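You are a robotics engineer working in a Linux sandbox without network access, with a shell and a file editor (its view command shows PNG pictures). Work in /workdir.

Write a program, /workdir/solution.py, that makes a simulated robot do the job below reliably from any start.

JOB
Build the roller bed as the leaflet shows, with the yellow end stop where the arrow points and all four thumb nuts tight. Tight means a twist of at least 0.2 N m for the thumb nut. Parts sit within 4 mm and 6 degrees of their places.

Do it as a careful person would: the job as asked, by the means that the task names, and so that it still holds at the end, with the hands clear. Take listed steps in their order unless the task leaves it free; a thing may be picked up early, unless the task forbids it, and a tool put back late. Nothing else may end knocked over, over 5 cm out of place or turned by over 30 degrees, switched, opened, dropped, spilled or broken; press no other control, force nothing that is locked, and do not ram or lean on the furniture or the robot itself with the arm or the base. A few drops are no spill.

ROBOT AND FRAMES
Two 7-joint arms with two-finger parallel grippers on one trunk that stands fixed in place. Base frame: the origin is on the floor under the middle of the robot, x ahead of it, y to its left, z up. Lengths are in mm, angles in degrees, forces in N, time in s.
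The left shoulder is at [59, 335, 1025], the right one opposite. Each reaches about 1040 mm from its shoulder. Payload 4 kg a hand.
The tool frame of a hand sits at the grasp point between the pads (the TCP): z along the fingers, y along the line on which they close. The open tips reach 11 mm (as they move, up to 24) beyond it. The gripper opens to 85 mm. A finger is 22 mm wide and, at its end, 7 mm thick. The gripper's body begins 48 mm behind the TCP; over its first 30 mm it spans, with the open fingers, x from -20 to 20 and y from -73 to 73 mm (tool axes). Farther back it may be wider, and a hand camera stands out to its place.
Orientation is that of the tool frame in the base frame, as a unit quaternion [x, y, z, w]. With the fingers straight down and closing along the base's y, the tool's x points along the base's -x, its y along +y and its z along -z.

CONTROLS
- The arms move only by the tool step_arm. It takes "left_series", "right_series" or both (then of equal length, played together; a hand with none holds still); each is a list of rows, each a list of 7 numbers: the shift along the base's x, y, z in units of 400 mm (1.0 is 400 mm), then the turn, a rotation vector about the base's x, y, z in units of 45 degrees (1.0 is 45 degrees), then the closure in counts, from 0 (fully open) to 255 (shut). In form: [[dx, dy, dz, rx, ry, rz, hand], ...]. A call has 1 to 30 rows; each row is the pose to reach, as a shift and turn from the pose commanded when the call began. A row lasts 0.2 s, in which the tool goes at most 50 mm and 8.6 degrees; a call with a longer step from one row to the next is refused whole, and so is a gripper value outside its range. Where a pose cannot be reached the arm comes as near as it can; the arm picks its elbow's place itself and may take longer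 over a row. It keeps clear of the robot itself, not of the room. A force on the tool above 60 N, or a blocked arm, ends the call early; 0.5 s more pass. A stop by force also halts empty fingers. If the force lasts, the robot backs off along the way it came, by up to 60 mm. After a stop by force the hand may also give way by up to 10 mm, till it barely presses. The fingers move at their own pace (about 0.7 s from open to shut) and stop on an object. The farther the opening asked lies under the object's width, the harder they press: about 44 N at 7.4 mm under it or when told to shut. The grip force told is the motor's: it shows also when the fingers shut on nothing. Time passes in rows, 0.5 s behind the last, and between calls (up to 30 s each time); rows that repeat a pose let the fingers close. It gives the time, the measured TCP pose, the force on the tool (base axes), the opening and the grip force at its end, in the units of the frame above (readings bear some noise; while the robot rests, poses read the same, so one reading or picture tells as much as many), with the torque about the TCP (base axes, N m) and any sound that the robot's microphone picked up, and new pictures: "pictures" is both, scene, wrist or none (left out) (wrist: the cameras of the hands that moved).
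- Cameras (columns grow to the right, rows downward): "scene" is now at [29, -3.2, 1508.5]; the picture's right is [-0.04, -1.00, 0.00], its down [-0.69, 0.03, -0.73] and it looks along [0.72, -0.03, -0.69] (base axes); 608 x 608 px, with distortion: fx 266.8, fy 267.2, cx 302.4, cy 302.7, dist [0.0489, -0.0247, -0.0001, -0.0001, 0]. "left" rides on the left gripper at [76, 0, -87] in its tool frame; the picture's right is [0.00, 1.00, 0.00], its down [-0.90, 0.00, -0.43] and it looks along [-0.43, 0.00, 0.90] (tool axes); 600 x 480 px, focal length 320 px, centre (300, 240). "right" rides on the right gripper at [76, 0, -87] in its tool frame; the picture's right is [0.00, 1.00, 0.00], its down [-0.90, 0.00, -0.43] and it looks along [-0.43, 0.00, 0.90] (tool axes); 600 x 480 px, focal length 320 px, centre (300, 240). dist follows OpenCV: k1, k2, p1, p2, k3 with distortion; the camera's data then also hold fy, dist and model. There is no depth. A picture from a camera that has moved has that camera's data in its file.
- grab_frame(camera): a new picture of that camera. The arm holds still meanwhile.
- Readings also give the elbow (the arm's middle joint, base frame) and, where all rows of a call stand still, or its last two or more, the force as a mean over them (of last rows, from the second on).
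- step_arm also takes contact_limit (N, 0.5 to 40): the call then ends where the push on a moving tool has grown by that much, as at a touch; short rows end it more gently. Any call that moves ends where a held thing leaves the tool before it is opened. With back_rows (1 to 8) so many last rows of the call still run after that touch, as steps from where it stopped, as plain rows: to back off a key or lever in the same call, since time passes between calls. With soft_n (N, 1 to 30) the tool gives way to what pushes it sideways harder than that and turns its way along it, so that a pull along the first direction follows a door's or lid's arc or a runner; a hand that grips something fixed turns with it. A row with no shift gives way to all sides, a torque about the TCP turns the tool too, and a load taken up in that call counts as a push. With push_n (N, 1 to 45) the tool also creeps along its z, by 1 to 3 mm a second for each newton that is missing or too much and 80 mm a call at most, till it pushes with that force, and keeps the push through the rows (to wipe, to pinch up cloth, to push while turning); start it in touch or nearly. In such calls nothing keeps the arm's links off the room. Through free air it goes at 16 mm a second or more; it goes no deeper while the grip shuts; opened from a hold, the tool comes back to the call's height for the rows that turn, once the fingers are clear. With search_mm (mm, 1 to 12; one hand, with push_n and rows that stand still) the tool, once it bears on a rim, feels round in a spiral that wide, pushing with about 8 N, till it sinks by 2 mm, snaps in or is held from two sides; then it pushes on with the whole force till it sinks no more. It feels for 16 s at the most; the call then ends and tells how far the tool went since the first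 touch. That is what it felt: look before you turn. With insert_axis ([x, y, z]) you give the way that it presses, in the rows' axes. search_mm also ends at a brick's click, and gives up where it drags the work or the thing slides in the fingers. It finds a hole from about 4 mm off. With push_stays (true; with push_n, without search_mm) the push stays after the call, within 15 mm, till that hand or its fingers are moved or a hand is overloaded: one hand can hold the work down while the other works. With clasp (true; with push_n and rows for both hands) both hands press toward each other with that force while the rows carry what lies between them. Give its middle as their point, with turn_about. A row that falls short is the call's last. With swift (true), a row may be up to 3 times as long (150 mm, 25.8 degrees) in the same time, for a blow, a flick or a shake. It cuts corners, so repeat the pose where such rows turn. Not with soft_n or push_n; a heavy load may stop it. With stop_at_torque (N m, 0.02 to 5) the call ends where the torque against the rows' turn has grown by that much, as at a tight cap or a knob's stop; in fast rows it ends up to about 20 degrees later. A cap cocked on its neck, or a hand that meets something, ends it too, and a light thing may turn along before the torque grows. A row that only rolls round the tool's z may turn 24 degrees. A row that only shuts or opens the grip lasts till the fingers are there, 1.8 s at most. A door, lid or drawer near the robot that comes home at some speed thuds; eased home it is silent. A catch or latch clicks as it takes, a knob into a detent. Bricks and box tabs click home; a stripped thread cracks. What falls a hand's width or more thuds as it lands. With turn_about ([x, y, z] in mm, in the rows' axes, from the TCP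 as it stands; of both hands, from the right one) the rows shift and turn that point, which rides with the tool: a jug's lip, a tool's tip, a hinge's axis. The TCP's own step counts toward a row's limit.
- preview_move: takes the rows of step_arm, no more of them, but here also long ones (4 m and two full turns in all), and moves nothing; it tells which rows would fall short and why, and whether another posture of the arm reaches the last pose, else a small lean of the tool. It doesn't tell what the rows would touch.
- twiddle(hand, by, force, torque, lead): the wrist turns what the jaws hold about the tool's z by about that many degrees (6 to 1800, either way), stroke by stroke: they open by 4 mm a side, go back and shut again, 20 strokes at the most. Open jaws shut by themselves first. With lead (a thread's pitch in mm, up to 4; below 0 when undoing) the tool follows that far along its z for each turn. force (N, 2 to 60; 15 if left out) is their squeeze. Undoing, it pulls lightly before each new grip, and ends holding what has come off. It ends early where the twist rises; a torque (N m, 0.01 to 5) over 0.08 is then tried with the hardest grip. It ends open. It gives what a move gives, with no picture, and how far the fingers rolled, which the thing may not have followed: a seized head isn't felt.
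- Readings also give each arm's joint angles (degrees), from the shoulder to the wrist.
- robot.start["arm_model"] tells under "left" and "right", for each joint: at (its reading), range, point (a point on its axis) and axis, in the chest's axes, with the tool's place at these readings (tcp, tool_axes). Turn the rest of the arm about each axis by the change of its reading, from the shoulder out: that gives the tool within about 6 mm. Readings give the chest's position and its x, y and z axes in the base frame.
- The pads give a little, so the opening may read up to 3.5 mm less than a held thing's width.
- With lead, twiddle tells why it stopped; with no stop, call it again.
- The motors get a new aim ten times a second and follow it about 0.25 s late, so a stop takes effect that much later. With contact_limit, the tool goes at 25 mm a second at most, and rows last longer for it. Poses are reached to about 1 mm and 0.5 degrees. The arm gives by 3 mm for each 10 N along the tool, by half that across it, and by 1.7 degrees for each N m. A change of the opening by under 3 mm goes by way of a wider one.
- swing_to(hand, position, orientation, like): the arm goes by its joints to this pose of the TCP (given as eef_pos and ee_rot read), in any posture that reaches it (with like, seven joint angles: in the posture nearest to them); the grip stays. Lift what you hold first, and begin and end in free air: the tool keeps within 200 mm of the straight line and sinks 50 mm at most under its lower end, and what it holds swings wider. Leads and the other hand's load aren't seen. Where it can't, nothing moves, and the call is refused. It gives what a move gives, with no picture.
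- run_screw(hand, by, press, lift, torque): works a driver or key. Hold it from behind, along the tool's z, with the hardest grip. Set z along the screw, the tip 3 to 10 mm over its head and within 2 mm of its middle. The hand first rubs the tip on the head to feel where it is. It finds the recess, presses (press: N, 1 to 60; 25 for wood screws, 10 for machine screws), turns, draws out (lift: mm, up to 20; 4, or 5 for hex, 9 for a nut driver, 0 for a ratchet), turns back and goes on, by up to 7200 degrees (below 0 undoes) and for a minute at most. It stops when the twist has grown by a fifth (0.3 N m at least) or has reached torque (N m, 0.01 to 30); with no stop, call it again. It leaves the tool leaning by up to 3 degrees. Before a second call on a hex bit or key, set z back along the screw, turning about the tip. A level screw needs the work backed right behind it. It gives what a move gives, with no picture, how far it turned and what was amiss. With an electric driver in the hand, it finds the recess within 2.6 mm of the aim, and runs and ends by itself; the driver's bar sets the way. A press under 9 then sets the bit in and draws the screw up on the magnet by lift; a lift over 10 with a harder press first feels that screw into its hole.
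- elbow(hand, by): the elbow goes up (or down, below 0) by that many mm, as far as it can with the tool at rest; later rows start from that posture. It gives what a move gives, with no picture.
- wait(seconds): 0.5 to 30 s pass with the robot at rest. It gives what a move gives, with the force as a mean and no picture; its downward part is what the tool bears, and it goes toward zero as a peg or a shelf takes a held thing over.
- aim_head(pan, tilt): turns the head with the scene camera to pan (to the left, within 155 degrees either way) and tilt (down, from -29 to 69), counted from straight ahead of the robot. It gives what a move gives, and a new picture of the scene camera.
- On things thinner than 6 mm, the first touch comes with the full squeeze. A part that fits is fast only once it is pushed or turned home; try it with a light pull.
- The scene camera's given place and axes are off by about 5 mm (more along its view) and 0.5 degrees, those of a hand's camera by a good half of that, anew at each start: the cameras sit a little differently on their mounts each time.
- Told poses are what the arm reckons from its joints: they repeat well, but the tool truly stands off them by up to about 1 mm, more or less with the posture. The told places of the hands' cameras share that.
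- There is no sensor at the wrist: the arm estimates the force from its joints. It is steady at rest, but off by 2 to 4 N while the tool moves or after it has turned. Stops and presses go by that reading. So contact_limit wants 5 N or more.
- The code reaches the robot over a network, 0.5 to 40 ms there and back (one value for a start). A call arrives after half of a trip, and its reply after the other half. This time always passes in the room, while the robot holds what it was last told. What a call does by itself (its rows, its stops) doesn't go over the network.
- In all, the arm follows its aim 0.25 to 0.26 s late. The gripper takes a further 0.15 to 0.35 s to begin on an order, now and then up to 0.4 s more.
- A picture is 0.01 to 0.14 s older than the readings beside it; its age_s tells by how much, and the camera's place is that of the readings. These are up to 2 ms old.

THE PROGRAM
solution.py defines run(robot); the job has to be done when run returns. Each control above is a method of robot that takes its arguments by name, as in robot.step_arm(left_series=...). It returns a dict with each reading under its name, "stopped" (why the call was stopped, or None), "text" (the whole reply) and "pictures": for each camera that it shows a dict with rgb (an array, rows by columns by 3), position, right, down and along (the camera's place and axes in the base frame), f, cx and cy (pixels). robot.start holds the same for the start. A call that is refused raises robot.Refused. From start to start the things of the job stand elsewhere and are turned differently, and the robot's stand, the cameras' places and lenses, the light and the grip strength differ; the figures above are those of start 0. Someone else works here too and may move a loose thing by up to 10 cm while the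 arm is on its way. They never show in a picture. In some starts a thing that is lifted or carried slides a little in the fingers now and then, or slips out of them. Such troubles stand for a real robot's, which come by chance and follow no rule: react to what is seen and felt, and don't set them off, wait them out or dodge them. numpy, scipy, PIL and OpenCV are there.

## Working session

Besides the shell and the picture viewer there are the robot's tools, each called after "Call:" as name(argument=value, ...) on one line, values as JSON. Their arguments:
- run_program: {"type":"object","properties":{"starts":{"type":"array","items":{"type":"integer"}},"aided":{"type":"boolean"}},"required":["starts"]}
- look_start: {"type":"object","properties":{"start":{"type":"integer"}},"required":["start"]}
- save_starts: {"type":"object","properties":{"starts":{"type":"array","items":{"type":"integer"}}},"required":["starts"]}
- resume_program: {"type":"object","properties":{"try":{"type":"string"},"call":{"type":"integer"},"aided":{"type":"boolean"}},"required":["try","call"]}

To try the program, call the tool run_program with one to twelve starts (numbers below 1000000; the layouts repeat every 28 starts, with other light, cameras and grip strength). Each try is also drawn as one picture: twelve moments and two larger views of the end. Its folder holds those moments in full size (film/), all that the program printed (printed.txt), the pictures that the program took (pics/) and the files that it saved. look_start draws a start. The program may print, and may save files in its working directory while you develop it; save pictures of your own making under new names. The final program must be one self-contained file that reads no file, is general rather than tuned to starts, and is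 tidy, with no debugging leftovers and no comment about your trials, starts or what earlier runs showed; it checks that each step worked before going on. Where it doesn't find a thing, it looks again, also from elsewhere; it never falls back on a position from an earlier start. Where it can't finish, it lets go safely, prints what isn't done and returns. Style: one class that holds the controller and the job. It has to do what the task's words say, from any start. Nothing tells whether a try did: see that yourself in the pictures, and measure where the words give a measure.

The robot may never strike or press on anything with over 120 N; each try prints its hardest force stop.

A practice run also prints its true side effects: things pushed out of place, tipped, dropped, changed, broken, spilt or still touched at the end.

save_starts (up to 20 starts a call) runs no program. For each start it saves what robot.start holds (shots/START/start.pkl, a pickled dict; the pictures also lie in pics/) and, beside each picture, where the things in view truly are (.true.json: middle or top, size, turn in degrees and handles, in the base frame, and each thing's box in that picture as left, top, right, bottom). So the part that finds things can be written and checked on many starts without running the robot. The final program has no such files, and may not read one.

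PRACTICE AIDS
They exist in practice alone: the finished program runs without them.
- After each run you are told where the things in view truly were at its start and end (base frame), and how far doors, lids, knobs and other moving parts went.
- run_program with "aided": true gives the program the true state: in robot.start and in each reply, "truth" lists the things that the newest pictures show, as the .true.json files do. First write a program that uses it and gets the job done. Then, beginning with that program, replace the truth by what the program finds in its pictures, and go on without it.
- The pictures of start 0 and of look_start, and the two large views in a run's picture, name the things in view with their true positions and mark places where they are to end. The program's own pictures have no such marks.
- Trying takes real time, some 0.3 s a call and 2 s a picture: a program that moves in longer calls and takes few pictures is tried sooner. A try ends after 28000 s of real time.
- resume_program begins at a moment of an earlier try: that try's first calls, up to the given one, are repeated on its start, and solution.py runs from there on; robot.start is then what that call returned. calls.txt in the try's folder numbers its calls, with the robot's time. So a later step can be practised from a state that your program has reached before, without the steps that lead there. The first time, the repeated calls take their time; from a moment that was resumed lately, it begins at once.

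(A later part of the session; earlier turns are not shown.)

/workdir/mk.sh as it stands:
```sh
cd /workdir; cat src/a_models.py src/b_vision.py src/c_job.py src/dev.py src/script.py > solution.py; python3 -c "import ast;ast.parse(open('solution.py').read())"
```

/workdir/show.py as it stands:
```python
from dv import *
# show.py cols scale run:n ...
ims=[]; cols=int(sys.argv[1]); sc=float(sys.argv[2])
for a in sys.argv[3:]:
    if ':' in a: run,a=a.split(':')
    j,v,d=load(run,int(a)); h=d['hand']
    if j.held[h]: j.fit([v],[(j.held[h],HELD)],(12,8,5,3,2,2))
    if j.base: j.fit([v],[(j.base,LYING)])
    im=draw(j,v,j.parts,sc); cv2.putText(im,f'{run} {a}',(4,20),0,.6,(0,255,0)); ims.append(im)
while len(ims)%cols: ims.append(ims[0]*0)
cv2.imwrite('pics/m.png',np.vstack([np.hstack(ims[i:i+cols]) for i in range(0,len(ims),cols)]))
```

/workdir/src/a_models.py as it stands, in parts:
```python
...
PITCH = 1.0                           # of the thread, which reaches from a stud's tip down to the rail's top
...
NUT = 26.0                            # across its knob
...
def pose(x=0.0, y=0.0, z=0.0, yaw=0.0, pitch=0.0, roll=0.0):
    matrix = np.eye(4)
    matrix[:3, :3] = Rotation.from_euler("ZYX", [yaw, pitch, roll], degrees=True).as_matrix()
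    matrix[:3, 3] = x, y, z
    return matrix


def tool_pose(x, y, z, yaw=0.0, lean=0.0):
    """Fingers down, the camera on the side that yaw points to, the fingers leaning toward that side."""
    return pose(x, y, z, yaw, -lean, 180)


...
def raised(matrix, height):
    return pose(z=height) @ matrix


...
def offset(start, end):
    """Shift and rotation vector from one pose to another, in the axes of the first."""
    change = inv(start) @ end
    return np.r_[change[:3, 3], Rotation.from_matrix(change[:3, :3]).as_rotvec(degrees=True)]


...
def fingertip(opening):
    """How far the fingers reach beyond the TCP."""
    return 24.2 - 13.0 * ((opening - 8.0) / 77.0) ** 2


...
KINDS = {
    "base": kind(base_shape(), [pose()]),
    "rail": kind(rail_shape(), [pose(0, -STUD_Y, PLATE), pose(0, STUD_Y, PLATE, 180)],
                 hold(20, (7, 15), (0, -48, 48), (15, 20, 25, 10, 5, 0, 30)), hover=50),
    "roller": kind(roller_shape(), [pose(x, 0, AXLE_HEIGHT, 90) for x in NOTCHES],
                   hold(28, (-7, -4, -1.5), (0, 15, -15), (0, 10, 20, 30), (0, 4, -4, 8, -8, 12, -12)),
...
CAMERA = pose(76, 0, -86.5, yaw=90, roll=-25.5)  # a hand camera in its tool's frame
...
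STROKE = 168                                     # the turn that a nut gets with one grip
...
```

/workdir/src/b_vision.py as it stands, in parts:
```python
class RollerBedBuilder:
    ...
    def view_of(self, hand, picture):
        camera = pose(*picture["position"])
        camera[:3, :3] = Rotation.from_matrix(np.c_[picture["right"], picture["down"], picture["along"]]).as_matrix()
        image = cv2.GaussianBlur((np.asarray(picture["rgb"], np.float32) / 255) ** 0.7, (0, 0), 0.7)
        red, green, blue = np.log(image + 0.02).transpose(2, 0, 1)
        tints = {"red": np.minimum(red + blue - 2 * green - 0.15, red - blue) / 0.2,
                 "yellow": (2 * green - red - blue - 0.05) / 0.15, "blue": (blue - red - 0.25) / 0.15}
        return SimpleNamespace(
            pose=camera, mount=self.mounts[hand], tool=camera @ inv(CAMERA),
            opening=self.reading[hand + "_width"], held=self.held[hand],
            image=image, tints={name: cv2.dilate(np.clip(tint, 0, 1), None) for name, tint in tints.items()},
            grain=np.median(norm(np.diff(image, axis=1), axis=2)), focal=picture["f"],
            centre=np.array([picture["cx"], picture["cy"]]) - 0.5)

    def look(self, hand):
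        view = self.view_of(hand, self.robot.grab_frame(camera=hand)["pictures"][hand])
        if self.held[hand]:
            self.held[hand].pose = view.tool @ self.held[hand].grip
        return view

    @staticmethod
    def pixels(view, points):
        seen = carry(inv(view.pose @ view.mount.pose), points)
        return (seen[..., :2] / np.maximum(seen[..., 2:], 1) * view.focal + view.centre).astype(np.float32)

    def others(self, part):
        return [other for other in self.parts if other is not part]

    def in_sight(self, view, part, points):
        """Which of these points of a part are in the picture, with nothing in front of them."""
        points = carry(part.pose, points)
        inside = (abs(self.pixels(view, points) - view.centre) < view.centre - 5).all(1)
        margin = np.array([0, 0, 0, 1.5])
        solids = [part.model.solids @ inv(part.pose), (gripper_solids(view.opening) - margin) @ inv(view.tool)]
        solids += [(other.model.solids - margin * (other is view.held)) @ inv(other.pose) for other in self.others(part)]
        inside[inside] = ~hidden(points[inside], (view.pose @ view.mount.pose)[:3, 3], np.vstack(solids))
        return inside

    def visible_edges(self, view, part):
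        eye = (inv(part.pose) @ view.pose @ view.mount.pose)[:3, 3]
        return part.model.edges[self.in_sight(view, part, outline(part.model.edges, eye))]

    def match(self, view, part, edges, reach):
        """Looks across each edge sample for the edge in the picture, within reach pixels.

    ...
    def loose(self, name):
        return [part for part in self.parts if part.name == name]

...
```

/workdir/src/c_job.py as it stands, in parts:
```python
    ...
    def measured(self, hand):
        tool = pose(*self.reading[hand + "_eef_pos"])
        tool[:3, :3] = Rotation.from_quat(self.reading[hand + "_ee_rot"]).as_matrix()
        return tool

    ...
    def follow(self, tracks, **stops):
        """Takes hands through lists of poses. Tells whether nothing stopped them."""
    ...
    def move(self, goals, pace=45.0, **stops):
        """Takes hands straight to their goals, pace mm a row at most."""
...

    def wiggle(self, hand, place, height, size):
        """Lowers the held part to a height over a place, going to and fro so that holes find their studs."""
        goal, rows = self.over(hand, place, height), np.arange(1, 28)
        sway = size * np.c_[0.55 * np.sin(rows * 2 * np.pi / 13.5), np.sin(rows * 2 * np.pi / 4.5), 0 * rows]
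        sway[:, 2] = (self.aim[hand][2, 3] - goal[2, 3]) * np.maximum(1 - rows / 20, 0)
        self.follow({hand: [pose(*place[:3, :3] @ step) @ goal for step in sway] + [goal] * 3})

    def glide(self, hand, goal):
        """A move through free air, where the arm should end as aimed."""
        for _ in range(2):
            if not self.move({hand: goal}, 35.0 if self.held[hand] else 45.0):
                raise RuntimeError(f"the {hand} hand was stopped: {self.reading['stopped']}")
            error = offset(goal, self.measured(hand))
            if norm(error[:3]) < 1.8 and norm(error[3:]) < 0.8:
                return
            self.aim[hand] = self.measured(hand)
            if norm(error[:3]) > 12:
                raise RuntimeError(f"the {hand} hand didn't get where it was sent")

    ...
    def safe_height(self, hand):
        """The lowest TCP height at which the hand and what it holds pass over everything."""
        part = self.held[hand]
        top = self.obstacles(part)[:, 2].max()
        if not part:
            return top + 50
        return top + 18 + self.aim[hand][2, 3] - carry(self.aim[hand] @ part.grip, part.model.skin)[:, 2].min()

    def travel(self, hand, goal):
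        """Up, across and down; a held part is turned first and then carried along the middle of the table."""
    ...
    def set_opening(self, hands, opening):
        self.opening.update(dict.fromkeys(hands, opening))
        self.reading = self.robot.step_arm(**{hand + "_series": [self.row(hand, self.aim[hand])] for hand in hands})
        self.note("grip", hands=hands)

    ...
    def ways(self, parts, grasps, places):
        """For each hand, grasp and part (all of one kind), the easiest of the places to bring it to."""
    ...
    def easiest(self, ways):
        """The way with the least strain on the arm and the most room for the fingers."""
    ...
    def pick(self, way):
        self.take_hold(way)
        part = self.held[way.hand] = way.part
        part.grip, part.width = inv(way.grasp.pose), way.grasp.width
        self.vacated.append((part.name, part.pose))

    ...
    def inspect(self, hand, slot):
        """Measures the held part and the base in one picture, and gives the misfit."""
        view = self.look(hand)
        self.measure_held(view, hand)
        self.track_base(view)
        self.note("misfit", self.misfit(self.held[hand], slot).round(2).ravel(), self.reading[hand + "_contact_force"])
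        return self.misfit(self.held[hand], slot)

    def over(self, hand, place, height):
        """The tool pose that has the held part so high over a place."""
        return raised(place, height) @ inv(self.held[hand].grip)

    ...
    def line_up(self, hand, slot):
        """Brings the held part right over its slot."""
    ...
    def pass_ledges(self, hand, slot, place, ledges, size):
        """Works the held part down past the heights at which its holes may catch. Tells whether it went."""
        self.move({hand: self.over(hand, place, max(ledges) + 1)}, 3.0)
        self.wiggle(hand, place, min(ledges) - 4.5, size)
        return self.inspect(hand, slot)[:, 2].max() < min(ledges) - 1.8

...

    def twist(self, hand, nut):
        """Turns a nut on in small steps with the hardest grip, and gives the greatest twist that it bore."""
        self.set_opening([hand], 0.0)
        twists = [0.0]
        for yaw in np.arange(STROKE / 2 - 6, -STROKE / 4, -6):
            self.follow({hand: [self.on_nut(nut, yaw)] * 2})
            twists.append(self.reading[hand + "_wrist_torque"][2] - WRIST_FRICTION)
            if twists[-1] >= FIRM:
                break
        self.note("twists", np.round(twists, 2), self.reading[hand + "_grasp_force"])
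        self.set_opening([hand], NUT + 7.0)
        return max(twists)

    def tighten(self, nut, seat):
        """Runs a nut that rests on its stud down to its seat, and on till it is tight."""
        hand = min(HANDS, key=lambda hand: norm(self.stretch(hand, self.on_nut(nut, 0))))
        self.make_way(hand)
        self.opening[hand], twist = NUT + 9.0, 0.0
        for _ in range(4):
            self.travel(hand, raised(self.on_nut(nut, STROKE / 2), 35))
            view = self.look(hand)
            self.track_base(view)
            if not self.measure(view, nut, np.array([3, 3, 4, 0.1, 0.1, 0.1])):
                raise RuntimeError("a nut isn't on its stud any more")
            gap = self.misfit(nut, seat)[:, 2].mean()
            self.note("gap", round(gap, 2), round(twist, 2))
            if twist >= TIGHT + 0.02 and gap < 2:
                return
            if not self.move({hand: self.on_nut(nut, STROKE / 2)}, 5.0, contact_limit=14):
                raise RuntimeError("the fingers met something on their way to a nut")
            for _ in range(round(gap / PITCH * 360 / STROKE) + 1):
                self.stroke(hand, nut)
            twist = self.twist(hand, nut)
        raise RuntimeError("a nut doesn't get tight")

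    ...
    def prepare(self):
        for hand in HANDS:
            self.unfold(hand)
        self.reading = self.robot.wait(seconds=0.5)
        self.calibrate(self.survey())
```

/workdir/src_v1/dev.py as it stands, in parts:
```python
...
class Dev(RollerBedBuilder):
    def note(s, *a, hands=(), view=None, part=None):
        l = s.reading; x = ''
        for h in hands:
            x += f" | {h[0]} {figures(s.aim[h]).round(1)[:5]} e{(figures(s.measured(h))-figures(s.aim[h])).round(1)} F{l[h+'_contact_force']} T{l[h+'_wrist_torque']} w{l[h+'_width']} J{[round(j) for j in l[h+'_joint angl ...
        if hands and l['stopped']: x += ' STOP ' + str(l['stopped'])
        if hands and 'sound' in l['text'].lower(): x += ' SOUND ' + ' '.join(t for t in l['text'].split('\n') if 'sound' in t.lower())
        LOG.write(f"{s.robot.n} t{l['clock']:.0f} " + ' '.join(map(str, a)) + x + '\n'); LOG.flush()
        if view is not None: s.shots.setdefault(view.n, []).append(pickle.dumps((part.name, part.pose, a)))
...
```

```bash
cd /workdir && W=170 ./lg 020_start1 76 149 'misfit|seated|CHECK' ; for r in 020_start3 020_start4 019_start1 019_start2 019_start3 019_start4; do echo $r; W=170 ./lg $r 20 90 'misfit|seated|CHECK' | head -24; done
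```

```text
76 t179 misfit [0.69 -0.8 28.28 0.69 -0.4 28.58] [-1.8, 4.4, 8.2]
79 t181 misfit [1.08 -0.27 49.37 1.08 0.17 49.77] [0.3, 1.0, -1.3]
82 t189 misfit [0.66 -0.09 36.44 0.66 0.45 36.07] [0.0, 0.6, -3.3]
85 t197 misfit [0.8 0.67 28.79 0.8 1.05 28.19] [-0.8, 4.6, 7.1]
88 t205 misfit [0.76 0.55 28.66 0.76 1.02 27.98] [-2.5, 1.5, 7.8]
91 t212 misfit [0.49 0.13 22.48 0.49 0.56 23.12] [-0.3, 2.1, -3.2]
93 t215 misfit [0.68 0.61 0.71 0.68 0.81 -0.07] [-0.2, 4.6, -0.2]
97 t218 seated [0.44 0.56 0.52 0.44 0.84 0.04]
97 t218 CHECKPOINT rail
125 t256 CHECKPOINT slid
135 t272 misfit [-0.24 -1.03 57.88 -0.24 -0.37 58.57] [1.4, -0.5, -2.1]
137 t273 misfit [-0.78 0.41 49.59 -0.78 1.13 50.59] [2.5, -0.6, -1.5]
140 t281 misfit [0.15 -0.6 36.74 0.16 0.65 37.37] [4.5, 0.1, -3.5]
143 t289 misfit [-0.62 -1.79 23.77 -0.59 2.64 22.77] [6.1, 0.8, -1.9]
145 t291 misfit [0.52 1.13 -0.06 0.53 0.27 1.03] [2.3, 0.4, 0.3]
149 t294 seated [0.45 0.27 -0.58 0.45 -0.46 0.47]
149 t294 CHECKPOINT rail
020_start3
23 t54 misfit [0.02 0.33 56.79 0.02 -0.01 56.41] [-0.1, -0.8, -2.9]
25 t55 misfit [0.03 -0.68 49.74 0.03 -0.82 49.23] [-0.6, -1.7, -4.5]
28 t62 misfit [0.22 -0.83 36.45 0.22 -0.44 35.66] [0.3, -0.9, -4.9]
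31 t70 misfit [-0.17 -0.49 24.04 -0.17 -0.37 23.22] [2.2, 0.3, -3.2]
33 t72 misfit [0.32 -0.34 0.76 0.32 -0.58 -0.08] [-0.6, -0.7, -2.0]
37 t76 seated [0.16 -0.38 0.34 0.16 -0.16 0.2 ]
37 t76 CHECKPOINT rail
45 t86 CHECKPOINT setback
020_start4
23 t54 misfit [0.4 0.93 57.18 0.4 -0.17 56.85] [3.8, -2.7, -5.2]
25 t55 misfit [-0.44 -0.05 50.1 -0.44 -1.1 50.16] [2.5, -2.2, -5.1]
28 t63 misfit [-0.09 -0.14 36.58 -0.09 -0.61 36.27] [2.9, -2.1, -4.5]
31 t71 misfit [0.44 -0.45 23.36 0.44 -0.47 23.01] [2.3, -1.4, -5.4]
33 t73 misfit [-0.02 -0.49 0.32 -0.02 -0.47 1.16] [1.5, 0.1, 1.6]
37 t77 seated [0.03 -0.36 0.73 0.03 -0.28 0.64]
37 t77 CHECKPOINT rail
64 t115 CHECKPOINT slid
74 t130 misfit [-0.05 -0.21 56.45 -0.04 0.02 57.75] [-3.7, -0.5, 1.1]
76 t131 misfit [1.05 -1.09 50.81 1.05 -1.5 48.75] [-2.9, -1.3, 1.1]
79 t138 misfit [0.75 -0.66 36.39 0.75 -0.34 35.84] [-4.4, 1.4, 2.6]
82 t146 misfit [0.64 -0.68 24.19 0.65 0.34 22.16] [-5.2, -1.9, 0.4]
84 t149 misfit [0.33 -0.01 0.26 0.33 0.25 2.27] [-2.6, -3.5, 0.0]
88 t153 seated [0.58 -0.07 -0.43 0.58 -0.19 -0.23]
88 t153 CHECKPOINT rail
019_start1
25 t55 misfit [0.64 -0.66 50.39 0.64 -0.58 50.06] [1.1, 0.8, 0.0]
28 t62 misfit [0.63 -0.57 35.87 0.63 -0.08 36.12] [-0.1, 0.1, -1.0]
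31 t68 misfit [0.44 -0.57 18.56 0.44 -0.18 19.29] [-0.7, 1.5, 0.1]
33 t70 misfit [0.6 0.27 0.22 0.6 0.33 0.32] [1.0, 1.2, -0.1]
37 t74 seated [0.48 0.14 0.22 0.48 0.63 0.27]
37 t74 CHECKPOINT rail
65 t112 CHECKPOINT slid
77 t128 misfit [-0.44 -0.99 50.48 -0.43 1.86 50.87] [0.3, 0.5, -2.7]
80 t135 misfit [0.32 -1.12 35.64 0.33 0.64 37.79] [1.9, 0.0, -1.7]
83 t142 misfit [-0.09 -1.3 28.7 0.28 0.03 13.54] [-0.8, -2.4, 1.9]
86 t145 CHECKPOINT setback
019_start2
25 t54 misfit [0.58 0.12 49.41 0.58 -0.5 50.07] [-0.8, 2.4, -1.4]
28 t60 misfit [-0.09 0.15 36.44 -0.08 -0.36 35.82] [-1.9, 2.7, -2.5]
31 t67 misfit [0.57 -0.31 18.79 0.57 -0.55 19.29] [-2.5, 2.5, -3.6]
33 t69 misfit [-0.5 0.19 -0.14 -0.5 -0.38 0.72] [-0.3, -0.8, 0.0]
37 t73 seated [0.08 0.1 0.56 0.08 -0.19 0.56]
37 t73 CHECKPOINT rail
65 t112 CHECKPOINT slid
77 t129 misfit [-0.43 -0.36 50.12 -0.43 0.06 50.55] [-0.2, 0.1, -1.1]
80 t135 misfit [0.14 -0.78 34.18 0.15 0.19 36.09] [-1.0, -0.8, -0.5]
83 t142 misfit [0.36 -0.61 17.29 0.37 0.2 19.92] [-2.3, -0.1, -0.9]
85 t144 misfit [0.51 1.05 -0.06 0.52 -0.06 1.25] [-0.3, -0.6, -0.8]
89 t147 seated [0.43 0.14 -0.16 0.43 -0.48 0.24]
89 t147 CHECKPOINT rail
019_start3
25 t54 misfit [0.79 0.01 50.16 0.8 -0.09 48.82] [-0.2, 0.2, -5.0]
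28 t61 misfit [0.06 -0.81 36.57 0.06 -0.25 34.83] [0.2, 0.2, -5.0]
31 t68 misfit [0.5 -0.13 17.68 0.5 -0.34 19.3 ] [0.6, 0.7, -5.1]
33 t70 misfit [0.04 -0.44 0.6 0.04 -0.72 0.46] [0.5, -0.5, -0.5]
37 t73 seated [-0.11 -0.34 0.26 -0.11 0.03 -0.01]
37 t73 CHECKPOINT rail
65 t111 CHECKPOINT slid
77 t127 misfit [-0.03 -1.13 49.48 -0.03 0.09 51.25] [2.6, 2.3, -0.6]
80 t133 misfit [0.25 -1.4 36.49 0.26 0.68 35.78] [-1.6, 0.8, -1.1]
83 t140 misfit [0.16 -1.56 27.52 0.17 0.49 28.82] [-3.8, -1.0, 11.6]
86 t143 misfit [0.05 -0.51 50.78 0.05 -0.7 50.25] [1.8, 2.7, -2.2]
89 t149 misfit [0.25 -0.67 35.99 0.25 0.6 35.81] [-1.2, -0.1, -0.8]
019_start4
25 t55 misfit [-0.12 0.72 49.64 -0.12 0.38 50.45] [1.1, 0.9, -2.6]
28 t61 misfit [-0.31 -0.46 35.39 -0.31 -0.63 36.2 ] [1.2, 0.6, -3.7]
31 t68 misfit [0.18 0.13 18.73 0.19 -0.59 19.36] [2.7, 0.7, -1.9]
33 t70 misfit [-0.14 0.07 0.49 -0.14 -0.65 0.96] [-0.5, 0.2, -0.9]
37 t74 seated [-0.12 0.01 0.73 -0.12 -0.49 0.77]
37 t74 CHECKPOINT rail
64 t114 CHECKPOINT slid
76 t130 misfit [-0.32 -0.49 50.11 -0.32 -0.38 50.6 ] [-2.3, -1.4, -0.5]
79 t137 misfit [0.55 -0.53 35.51 0.55 0.1 35.56] [-2.7, 0.8, 0.2]
82 t144 misfit [0.42 -0.25 18.07 0.42 -0.34 19.67] [-2.3, -0.7, -1.4]
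84 t146 misfit [0.74 0.2 0.73 0.75 -0.22 -0.46] [0.8, -0.6, -1.8]
88 t151 seated [0.53 -0.32 0.4 0.53 -0.78 0.39]
88 t151 CHECKPOINT rail
```

```bash
cd /workdir && W=170 ./lg 020_start1 339 421 | cut -c1-150 | head -120
```

```text
339 t567 move | l [660.1 293.2 901.5 -0. -0. ] e[0. 0.7 -0.8 -0.3 0.1 -0. ] F[0.0, 2.3, 0.3] w60.4
340 t567 measure nut 0.88 0 [0.62 0.54 0.04 -0. 0. 0. ]
341 t568 move | l [660.7 293.7 806.6 -0. -0. ] e[-0.5 -0.2 -0.9 -0.3 0.1 0. ] F[2.4, 0.5, -0.1] w42.2
342 t568 measure nut 0.9 0 [0.2 0.29 0.12 -0. -0. -0. ]
343 t571 move | l [660.9 294. 771.7 -0. -0. ] e[0.1 -0. -0.5 -0.3 0.1 0. ] F[0.6, 0.9, -1.0] w42.2
344 t572 grip | l [660.9 294. 771.7 -0. -0. ] e[0.1 -0.1 -0.3 -0.3 0.1 0. ] F[-0.1, 0.8, -0.6] w26.4
345 t574 move | l [660.9 294. 858.8 -0. -0. ] e[0.2 0.3 0.3 -0.3 0.1 0. ] F[0.2, 1.3, -0.6] w26.4
346 t575 move | l [650. 294. 858.8 -2.2 -0. ] e[0.3 -0.2 -0.3 -0.1 0.2 0. ] F[2.7, 2.1, -1.5] w26.4
347 t576 move | l [650. 126. 858.8 -2.2 -0. ] e[0.5 -0.2 0. -0.1 0.2 0. ] F[0.4, 2.8, -0.4] w26.4
348 t578 move | l [586.1 126. 858.8 -2.2 -0. ] e[0.1 -0. -0.3 -0.1 0.2 0. ] F[0.5, 1.8, -2.3] w26.4
349 t578 measure nut 0.94 0 [-0.6 0.23 0.72 -0.02 0.46 0. ]
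349 t578 base 271 [0.77 0.72] [0.57 -0.21 0.6 -0.01 0.01 0.02]
349 t578 misfit [-0.17 0.54 36.51 -0.16 0.63 36.81] [0.5, 1.8, -2.3]
350 t579 move | l [586.2 125.1 830.4 -2.2 -0.5] e[-0.3 0.3 0.4 -0.1 0.1 -0. ] F[-0.1, -0.1, -1.8] w26.4
351 t579 measure nut 0.94 0 [-0.18 0.02 -0.27 -0.01 0.02 -0. ]
351 t579 base 201 [0.8 0.72] [-0.05 0.3 1.1 -0.01 0.01 0.06]
351 t579 misfit [-0.22 -0.1 8.11 -0.22 0.01 8.16] [-0.1, -0.1, -1.8]
352 t580 move | l [586.5 125.1 826.2 -2.1 -0.5] e[-0.1 0.3 -0.1 -0.2 0.1 -0. ] F[2.4, 0.7, -0.4] w26.4
353 t586 move | l [586.5 125.1 821.7 -2.1 -0.5] e[-0.7 0.5 -0.3 -0.2 0.3 0.3] F[-0.6, 3.1, -0.9] w26.4
354 t586 measure nut 0.94 0 [0.06 0.03 0.13 -0.01 0.09 -0. ]
354 t586 base 188 [0.64 0.67] [0.18 -0.57 1.07 -0. 0.01 0.07]
354 t586 misfit [0.24 0.68 -0.8 0.24 0.84 -0.6 ] [-0.6, 3.1, -0.9]
355 t587 grip | l [586.5 125.1 821.7 -2.1 -0.5] e[0.2 -0.5 -0.2 -0.2 0.2 -0.1] F[-1.2, 0.2, -0.6] w34.3
356 t588 move | l [586.5 125.1 861.7 -2.1 -0.5] e[0.3 0. 0.3 -0.2 0.1 -0.1] F[-0.1, 1.6, -2.2] w34.3
357 t590 move | l [586.5 125.1 911.7 -2.1 -0.5] e[0.4 0.1 0.3 -0.2 0.1 -0.1] F[-1.0, 1.2, 0.2] w60.4
358 t590 base 373 [0.79 0.68] [0.27 0.1 0.97 0.02 0.01 -0.08]
358 t590 measure nut 0.92 0 [0.18 0.65 -0.48 -0. 0.32 0. ]
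358 t590 seated [0.18 0.65 -0.56 0.18 0.65 -0.41]
359 t593 move | l [585.7 125.6 866.9 84. 0. ] e[-0.1 0.3 -0.1 -0. 0.2 -0. ] F[-1.1, 1.6, -0.1] w35.3
360 t594 move | l [585.7 125.6 857. 84. 0. ] e[0.4 -0.2 -0.5 -0.1 0.2 -0. ] F[-0.8, 2.0, -1.4] w35.3
361 t594 base 383 [0.81 0.68] [0.05 0.02 0.02 -0. 0.01 0.14]
361 t594 measure nut 0.93 0 [-0.42 0.45 0.64 0. -0. -0. ]
361 t594 gap 7.11 0.0
362 t596 move | l [585.3 126.1 822.6 84. 0. ] e[0.5 0.1 -0.3 -0.1 0.2 -0. ] F[2.2, -2.4, -0.2] w35.3
363 t599 move | l [585.3 126.1 822.2 -84. 0. ] e[0.1 0. 0.1 -0.4 -0. 0.3] F[1.5, -1.4, 1.3] w24.8
364 t602 move | l [585.3 126.1 822.2 84. 0. ] e[0.6 -0.4 0.4 0.1 0.3 -0.2] F[0.8, 0.3, 1.5] w32.7
365 t605 move | l [585.3 126.1 821.7 -84. 0. ] e[0.1 0. -0.3 -0.1 0.3 0.3] F[-1.5, 0.0, 1.7] w26.4
366 t609 move | l [585.3 126.1 821.7 84. 0. ] e[-1.1 0.6 -1.9 -0.2 0.2 -0.1] F[0.8, -1.1, 2.8] w32.7
367 t612 move | l [585.3 126.1 821.2 -84. 0. ] e[-0.2 -0.4 -0.5 -0.1 0.3 0.2] F[3.7, -1.5, 1.1] w26.7
368 t616 move | l [585.3 126.1 821.2 84. 0. ] e[0.6 0.3 0.2 -0.2 0.3 -0. ] F[0.6, 0.5, -0.4] w33.3
369 t619 move | l [585.3 126.1 820.8 -84. 0. ] e[0.1 0. 0.4 -0. -0.1 0.1] F[-1.7, -1.8, 2.1] w24.8
370 t622 move | l [585.3 126.1 820.8 84. 0. ] e[0.3 0.4 -0.3 0.4 0.2 -0.1] F[0.0, -1.4, 2.0] w32.7
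371 t626 move | l [585.3 126.1 820.3 -84. 0. ] e[-0.1 0.3 -0. -0.3 0.1 0.4] F[-2.1, -2.0, 1.7] w26.4
372 t629 move | l [585.3 126.1 820.3 84. 0. ] e[0.1 -0.1 -0.2 0.1 0.1 -0.1] F[-0.9, -0.4, 0.0] w32.7
373 t632 move | l [585.3 126.1 819.8 -84. 0. ] e[2.3 3.1 0.1 0.2 0.6 0.4] F[3.5, 3.7, 2.2] w24.8
374 t636 move | l [585.3 126.1 819.8 84. 0. ] e[0.7 0.4 -0.1 -0.3 -0. -0.2] F[3.3, 0.3, 0.1] w33.3
375 t640 move | l [585.3 126.1 819.4 -84. 0. ] e[3.4 5.9 -0.8 0.3 0.8 0.7] F[7.3, 5.3, 3.2] w24.8
376 t643 move | l [585.3 126.1 819.4 84. 0. ] e[-4.2 -16.5 1.5 -1.3 1.9 -0.2] F[-4.3, -18.7, 2.9] w33.3
377 t646 move | l [585.3 126.1 818.9 -84. 0. ] e[6.7 8.4 -0.7 0.7 0.7 0.9] F[13.0, 8.1, -0.5] w24.8
378 t650 move | l [585.3 126.1 818.9 84. 0. ] e[-5. -14.9 1. -1. 1.6 -0.1] F[-8.1, -15.5, 0.5] w33.3
379 t652 move | l [585.3 126.1 818.4 -84. 0. ] e[2.6 18.2 -4.5 1.9 1.9 0.2] F[4.6, 17.6, -2.8] w24.4
380 t656 move | l [585.3 126.1 818.4 84. 0. ] e[-6.4 -17.9 0.4 -1.3 1.8 -0.4] F[-5.7, -18.8, 3.2] w33.7
381 t660 move | l [585.3 126.1 818. -84. 0. ] e[0.6 20.6 -3.7 1.9 2. 0.1] F[-1.5, 24.6, 2.6] w24.1
382 t662 move | l [585.3 126.1 818. 84. 0. ] e[-5.9 -17.1 0.6 -1.3 1.8 0. ] F[-7.9, -17.7, 1.6] w33.3
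383 t666 move | l [585.3 126.1 817.5 -84. 0. ] e[-1.4 21.8 -3.5 1.8 2.4 -0.1] F[-7.5, 25.8, 7.0] w22.8
384 t669 move | l [585.3 126.1 817.5 84. 0. ] e[-6.7 -16.3 -0.1 -1.3 1.6 0.1] F[-10.0, -16.9, 1.2] w32.7
385 t672 move | l [585.3 126.1 817. -84. 0. ] e[-2.5 22.1 -2.1 1.7 2.3 -0. ] F[-6.0, 28.9, 8.6] w23.1
386 t675 move | l [585.3 126.1 817. 84. 0. ] e[-7.2 -14.8 -0.8 -1.1 1.6 0.3] F[-7.0, -14.0, -1.5] w33.3
387 t678 move | l [585.3 126.1 816.6 -84. 0. ] e[-4.4 20.7 -1.9 1.8 2.3 -0.2] F[-11.1, 26.2, 10.7] w22.4
388 t681 move | l [585.3 126.1 816.6 84. 0. ] e[-6.7 -14.9 -1.6 -1. 1.3 0.2] F[-7.9, -15.8, -0.9] w33.3
389 t684 move | l [585.3 126.1 816.1 -84. 0. ] e[-3.9 19.7 -2.5 1.4 2.1 -0.3] F[-11.6, 24.2, 9.4] w22.4
390 t686 move | l [585.3 126.1 816.1 84. 0. ] e[-7. 21.5 -3.2 -166.3 2.5 -0.5] F[-2.0, 0.4, 2.1] w32.7
391 t691 move | l [585.3 126.1 815.6 -84. 0. ] e[-1.2 -0.8 1.9 198.9 2.7 -0.8] F[0.7, -0.1, 9.9] w25.7
392 t696 move | l [585.3 126.1 815.6 84. 0. ] e[-2.2 0.5 -1.2 -160.4 2.3 -0.6] F[-2.1, 0.0, 2.1] w36.0
393 t702 move | l [585.3 126.1 815.2 -84. 0. ] e[-0.7 0.1 1.5 -16.3 2.5 -0.3] F[1.2, 2.1, 5.0] w26.1 STOP row 3 (left hand): the held thing left the t
394 t705 move | l [585.3 126.1 815.2 84. 0. ] e[-4.4 -13.9 0.4 -1.9 1.6 0.3] F[-10.5, -14.0, 0.5] w32.3
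395 t707 grip | l [585.3 126.1 815.2 84. 0. ] e[1.9 -0.4 0.8 -0.3 0.4 0.2] F[0.0, -0.2, 0.4] w0.0
396 t708 move | l [585.3 126.1 815.2 78. 0. ] e[2.9 -0.8 0.4 -0.3 0.4 0.3] F[-1.4, -0.2, 0.0] w0.0
397 t709 move | l [585.3 126.1 815.2 72. 0. ] e[2.6 -0.5 0.6 -0.6 0.3 0.4] F[-0.8, -1.6, 0.9] w0.0
398 t710 move | l [585.3 126.1 815.2 66. 0. ] e[2.3 -0.1 0. -0.7 0.3 0.4] F[-0.2, 0.0, 0.5] w0.0
399 t711 move | l [585.3 126.1 815.2 60. 0. ] e[2. -0.2 1.5 -0.7 0.3 0.3] F[-0.6, -1.4, 1.6] w0.0
400 t712 move | l [585.3 126.1 815.2 54. 0. ] e[2.3 -0.2 0.5 -0.4 0.3 0.3] F[0.3, -0.6, -1.5] w0.0
401 t712 move | l [585.3 126.1 815.2 48. 0. ] e[1.9 -0.3 0.2 -0.6 0.3 0.4] F[0.3, 2.0, -0.6] w0.0
402 t713 move | l [585.3 126.1 815.2 42. 0. ] e[2.8 -0.6 1. -0.5 0.3 0.4] F[0.9, -0.5, 0.5] w0.0
403 t714 move | l [585.3 126.1 815.2 36. 0. ] e[2.7 -0.4 0.9 -0.3 0.3 0.5] F[0.3, 0.4, 1.2] w0.0
404 t715 move | l [585.3 126.1 815.2 30. 0. ] e[2.2 -0.9 0.7 -0.7 0.4 0.4] F[-0.7, -0.1, 1.7] w0.0
405 t716 move | l [585.3 126.1 815.2 24. 0. ] e[2.2 0. 0.3 -0.6 0.5 0.2] F[0.7, -0.6, 0.7] w0.0
406 t717 move | l [585.3 126.1 815.2 18. 0. ] e[2. -0.1 0. -0.3 0.5 0.2] F[0.4, 1.9, 0.9] w0.0
407 t718 move | l [585.3 126.1 815.2 12. 0. ] e[2.4 -0.6 0.5 -0.6 0.4 0.2] F[-0.6, 1.6, 0.6] w0.0
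408 t719 move | l [585.3 126.1 815.2 6. 0. ] e[1.9 -0.3 0.6 -0.6 -0. 0.2] F[-0.5, -2.0, -0.2] w0.0
409 t720 move | l [585.3 126.1 815.2 0. 0. ] e[2.8 -0.3 0.2 -0.3 0.1 0.2] F[0.1, 0.6, 1.1] w0.0
410 t721 move | l [585.3 126.1 815.2 -6. 0. ] e[2.5 -0.2 0.6 -0.7 0.2 0.3] F[1.1, -1.0, -2.1] w0.0
411 t722 move | l [585.3 126.1 815.2 -12. 0. ] e[2.1 -0.4 0.6 -0.6 0.2 0.3] F[0.6, -0.8, 1.4] w0.0
412 t723 move | l [585.3 126.1 815.2 -18. 0. ] e[1.9 -0.6 0.1 -0.4 0.3 0.3] F[1.2, 1.4, 0.1] w0.0
413 t724 move | l [585.3 126.1 815.2 -24. 0. ] e[1.6 -0.7 0.3 -0.3 0.3 0.3] F[-0.7, -0.7, 0.7] w0.0
414 t725 move | l [585.3 126.1 815.2 -30. 0. ] e[2.7 -0.7 0.9 -0.6 0.3 0.3] F[-1.0, -0.4, 1.1] w0.0
415 t726 move | l [585.3 126.1 815.2 -36. 0. ] e[2.5 -0.5 0.7 -0.4 0.3 0.3] F[1.0, -0.1, 2.3] w0.0
415 t726 twists [0. -0.25 -0.31 -0.33 -0.32 -0.4 -0.35 -0.31 -0.39 -0.33 -0.27 -0.3 -0.27 -0.24 -0.25 -0.38 -0.29 -0.29 -0.34 -0.37 -0.46] 26.6
416 t727 grip | l [585.3 126.1 815.2 -36. 0. ] e[0. 0.3 -0.3 -0.4 0.5 0.2] F[-1.7, 0.3, -0.1] w32.7
417 t728 move | l [585.3 126.1 866. -36. 0. ] e[2.4 -0.5 1.3 -0.4 0.2 0.3] F[-0.2, 0.4, 1.4] w32.7
418 t729 move | l [585.3 126.1 866. -36. 0. ] e[-0.3 0. -0.8 -0.4 -0. -0.1] F[0.7, -2.1, 0.7] w32.7
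419 t733 move | l [585.3 126.1 866. 84. 0. ] e[-0.8 -0.4 -0.9 -0.3 0.1 -0.2] F[-0.2, 1.2, 1.4] w32.7
420 t734 move | l [585.3 126.1 850.2 84. 0. ] e[-0.7 0.3 -1.3 -0.3 0.2 -0.2] F[1.2, -0.6, 2.0] w32.7
421 t734 base 356 [0.29 0.21] [0.3 0.11 -0.22 -0. -0.01 0.05]
421 t734 SETBACK the base isn't where it was
421 t734 CHECKPOINT setback
```

```bash
cd /workdir && ls runs/020_start1 | grep -v pkl; ls runs/020_start1/film; sed -n 370,380p runs/020_start1/calls.txt | cut -c1-400; python3 show.py 2 1.3 020_start1:361 421
```

```text
calls.txt
film
film.png
log.txt
pics
printed.txt
solution.py
00_0s.png
01_39s.png
02_72s.png
03_106s.png
04_137s.png
05_179s.png
06_244s.png
07_305s.png
08_375s.png
09_469s.png
10_619s.png
11_740s.png
370 622.5 s step_arm
371 625.6 s step_arm
372 628.7 s step_arm
373 631.9 s step_arm
374 636.2 s step_arm
375 639.5 s step_arm
376 642.9 s step_arm
377 645.9 s step_arm
378 649.5 s step_arm
379 652.4 s step_arm
380 656.2 s step_arm
```

View /workdir/pics/m.png

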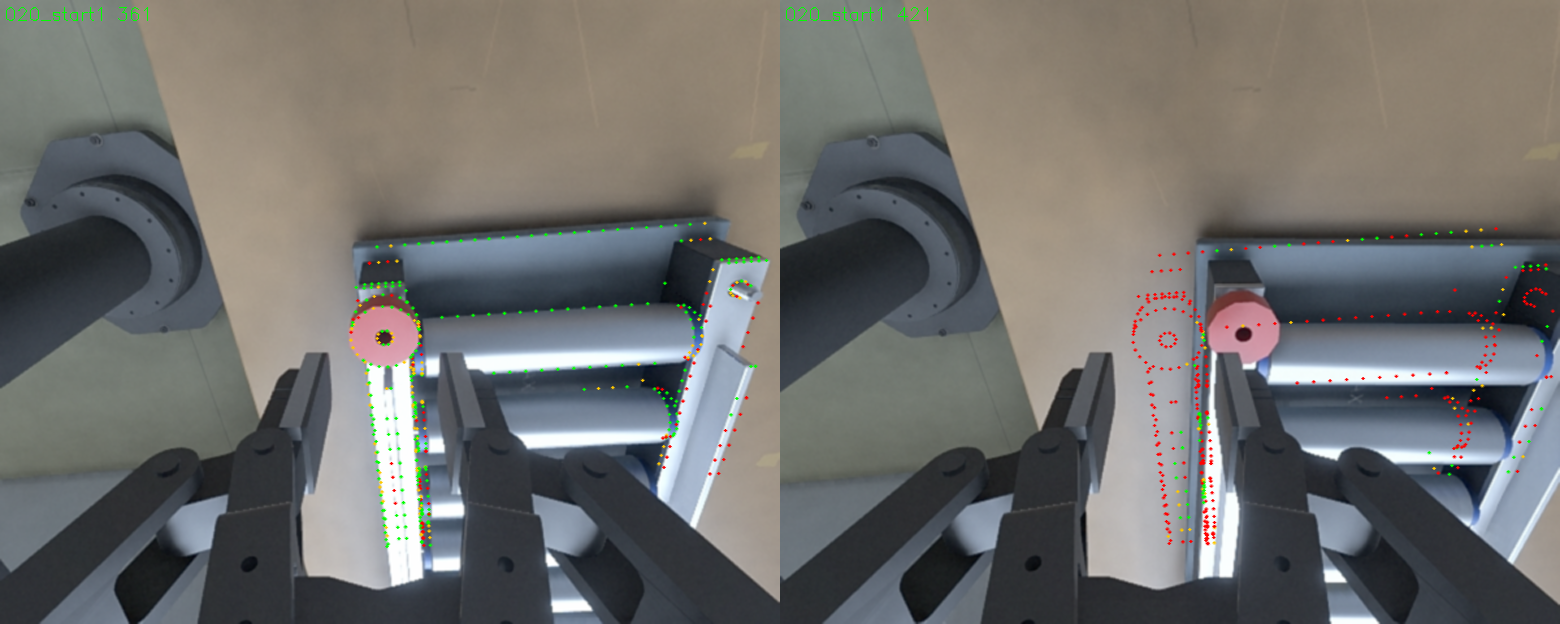

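```bash
cd /workdir && python3 - <<'E'
import re
p='src/b_vision.py'; s=open(p).read()
s=s.replace("tool=camera @ inv(CAMERA),","tool=self.measured(hand),")
open(p,'w').write(s)
p='src/c_job.py'; s=open(p).read()
old=s[s.index("    def wiggle("):s.index("    def glide(")]
new='''    def wiggle(self, hand, place, height, size):
        """Lowers the held part to a height over a place, to and fro in all directions so that holes find their studs."""
        goal, shares = self.over(hand, place, height), np.arange(1, 29) / 28
        drop = self.aim[hand][2, 3] - goal[2, 3]
        sways = [pose(z=drop * max(1 - share / 0.8, 0), yaw=360 * share)[:3] @ [size * np.sin(8 * np.pi * share), 0, 0, 1]
                 for share in shares]
        self.follow({hand: [pose(*sway) @ goal for sway in sways] + [goal] * 2})

'''
s=s.replace(old,new)
old=s[s.index("    @staticmethod\n    def on_nut"):s.index("    def twist(")]
new='''    @staticmethod
    def on_nut(nut, yaw, lift=0.0):
        return tool_pose(*nut.pose[:2, 3], nut.pose[2, 3] + 10 + fingertip(NUT) + lift, yaw)

    def stroke(self, hand, nut):
        """Turns a nut by one stroke with a light grip; the open fingers go back above the fins. Tells whether all went smoothly."""
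        yaws = np.linspace(STROKE / 2, -STROKE / 2, 8)
        self.opening[hand] = NUT - 2.5
        turned = self.follow({hand: [self.on_nut(nut, yaw, (yaw - yaws[0]) / 360 * PITCH) for yaw in yaws]})
        if not turned or self.reading[hand + "_width"] < NUT - 2.4:
            return False
        nut.pose = raised(nut.pose, -STROKE / 360 * PITCH)
        self.opening[hand] = NUT + 8.0
        self.follow({hand: [self.aim[hand]] + [self.on_nut(nut, yaw, 12) for yaw in yaws[::-1]] + [self.on_nut(nut, yaws[0])] * 2})
        return norm(offset(self.on_nut(nut, yaws[0]), self.measured(hand))[:3]) < 2.5

'''
s=s.replace(old,new)
s=s.replace('''            for _ in range(round(gap / PITCH * 360 / STROKE) + 1):
                self.stroke(hand, nut)
            twist = self.twist(hand, nut)
''','''            smooth = all(self.stroke(hand, nut) for _ in range(round(gap / PITCH * 360 / STROKE) + 1))
            twist = self.twist(hand, nut) if smooth else 0.0
            self.set_opening([hand], NUT + 8.0)
''').replace('''        self.set_opening([hand], NUT + 7.0)
        return max(twists)''','''        return max(twists)''').replace("self.opening[hand], twist = NUT + 9.0, 0.0\n        for _ in range(4):","self.opening[hand], twist = NUT + 8.0, 0.0\n        for _ in range(6):")
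open(p,'w').write(s)
E
cp src/script.py src/script_job.py
cat > src/script.py <<'E'
RESUME=[]
def script(j):
    j.prepare(); name='rail'
    slots=j.open_slots[name]
    way=j.easiest(j.ways(j.loose(name),KINDS[name].upright.grasps,[j.base.pose@s for s in slots]))
    slot=inv(j.base.pose)@way.goal; hand=way.hand
    j.pick(way); above=j.over(hand,j.base.pose@slot,50)
    j.travel(hand,raised(above,max(j.safe_height(hand)-above[2,3],0))); j.inspect(hand,slot)
    for size in (2,3,4):
        j.line_up(hand,slot)
        if j.pass_ledges(hand,slot,j.base.pose@slot,[41,45],size): break
    else: return
    rng=np.random.default_rng(1); res={}
    def liss(place,height,size):
        goal,rows=j.over(hand,place,height),np.arange(1,28)
        sway=size*np.c_[0.55*np.sin(rows*2*np.pi/13.5),np.sin(rows*2*np.pi/4.5),0*rows]
        sway[:,2]=(j.aim[hand][2,3]-goal[2,3])*np.maximum(1-rows/20,0)
        j.follow({hand:[pose(*place[:3,:3]@step)@goal for step in sway]+[goal]*3})
    for k in range(8):
        b=rng.uniform(-1,1,3)*[1.0,1.0,0.3]
        for nm,f,size,h in (('rose2.5',lambda *a:j.wiggle(hand,*a),2.5,-3.5),('rose4',lambda *a:j.wiggle(hand,*a),4,-3.5),('rose4low',lambda *a:j.wiggle(hand,*a),4,-2),('liss',liss,3.5,-4.5)):
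            place=j.base.pose@slot@pose(b[0],b[1],0,b[2])
            j.move({hand:j.over(hand,j.base.pose@slot,33)},6.)
            j.move({hand:j.over(hand,place,28.7)},3.)
            f(place,28+h,size)
            e=(j.measured(hand)-j.aim[hand])[2,3]
            j.move({hand:raised(j.aim[hand],-4)},2.)
            e2=(j.measured(hand)-j.aim[hand])[2,3]
            m=j.inspect(hand,slot); ok=m[:,2].max()<26.2
            j.note('RESULT',nm,b.round(2),round(e,1),round(e2,1),ok); res.setdefault(nm,[]).append(int(ok))
    print(res)
E
sh mk.sh
```

```text
(no output)
```

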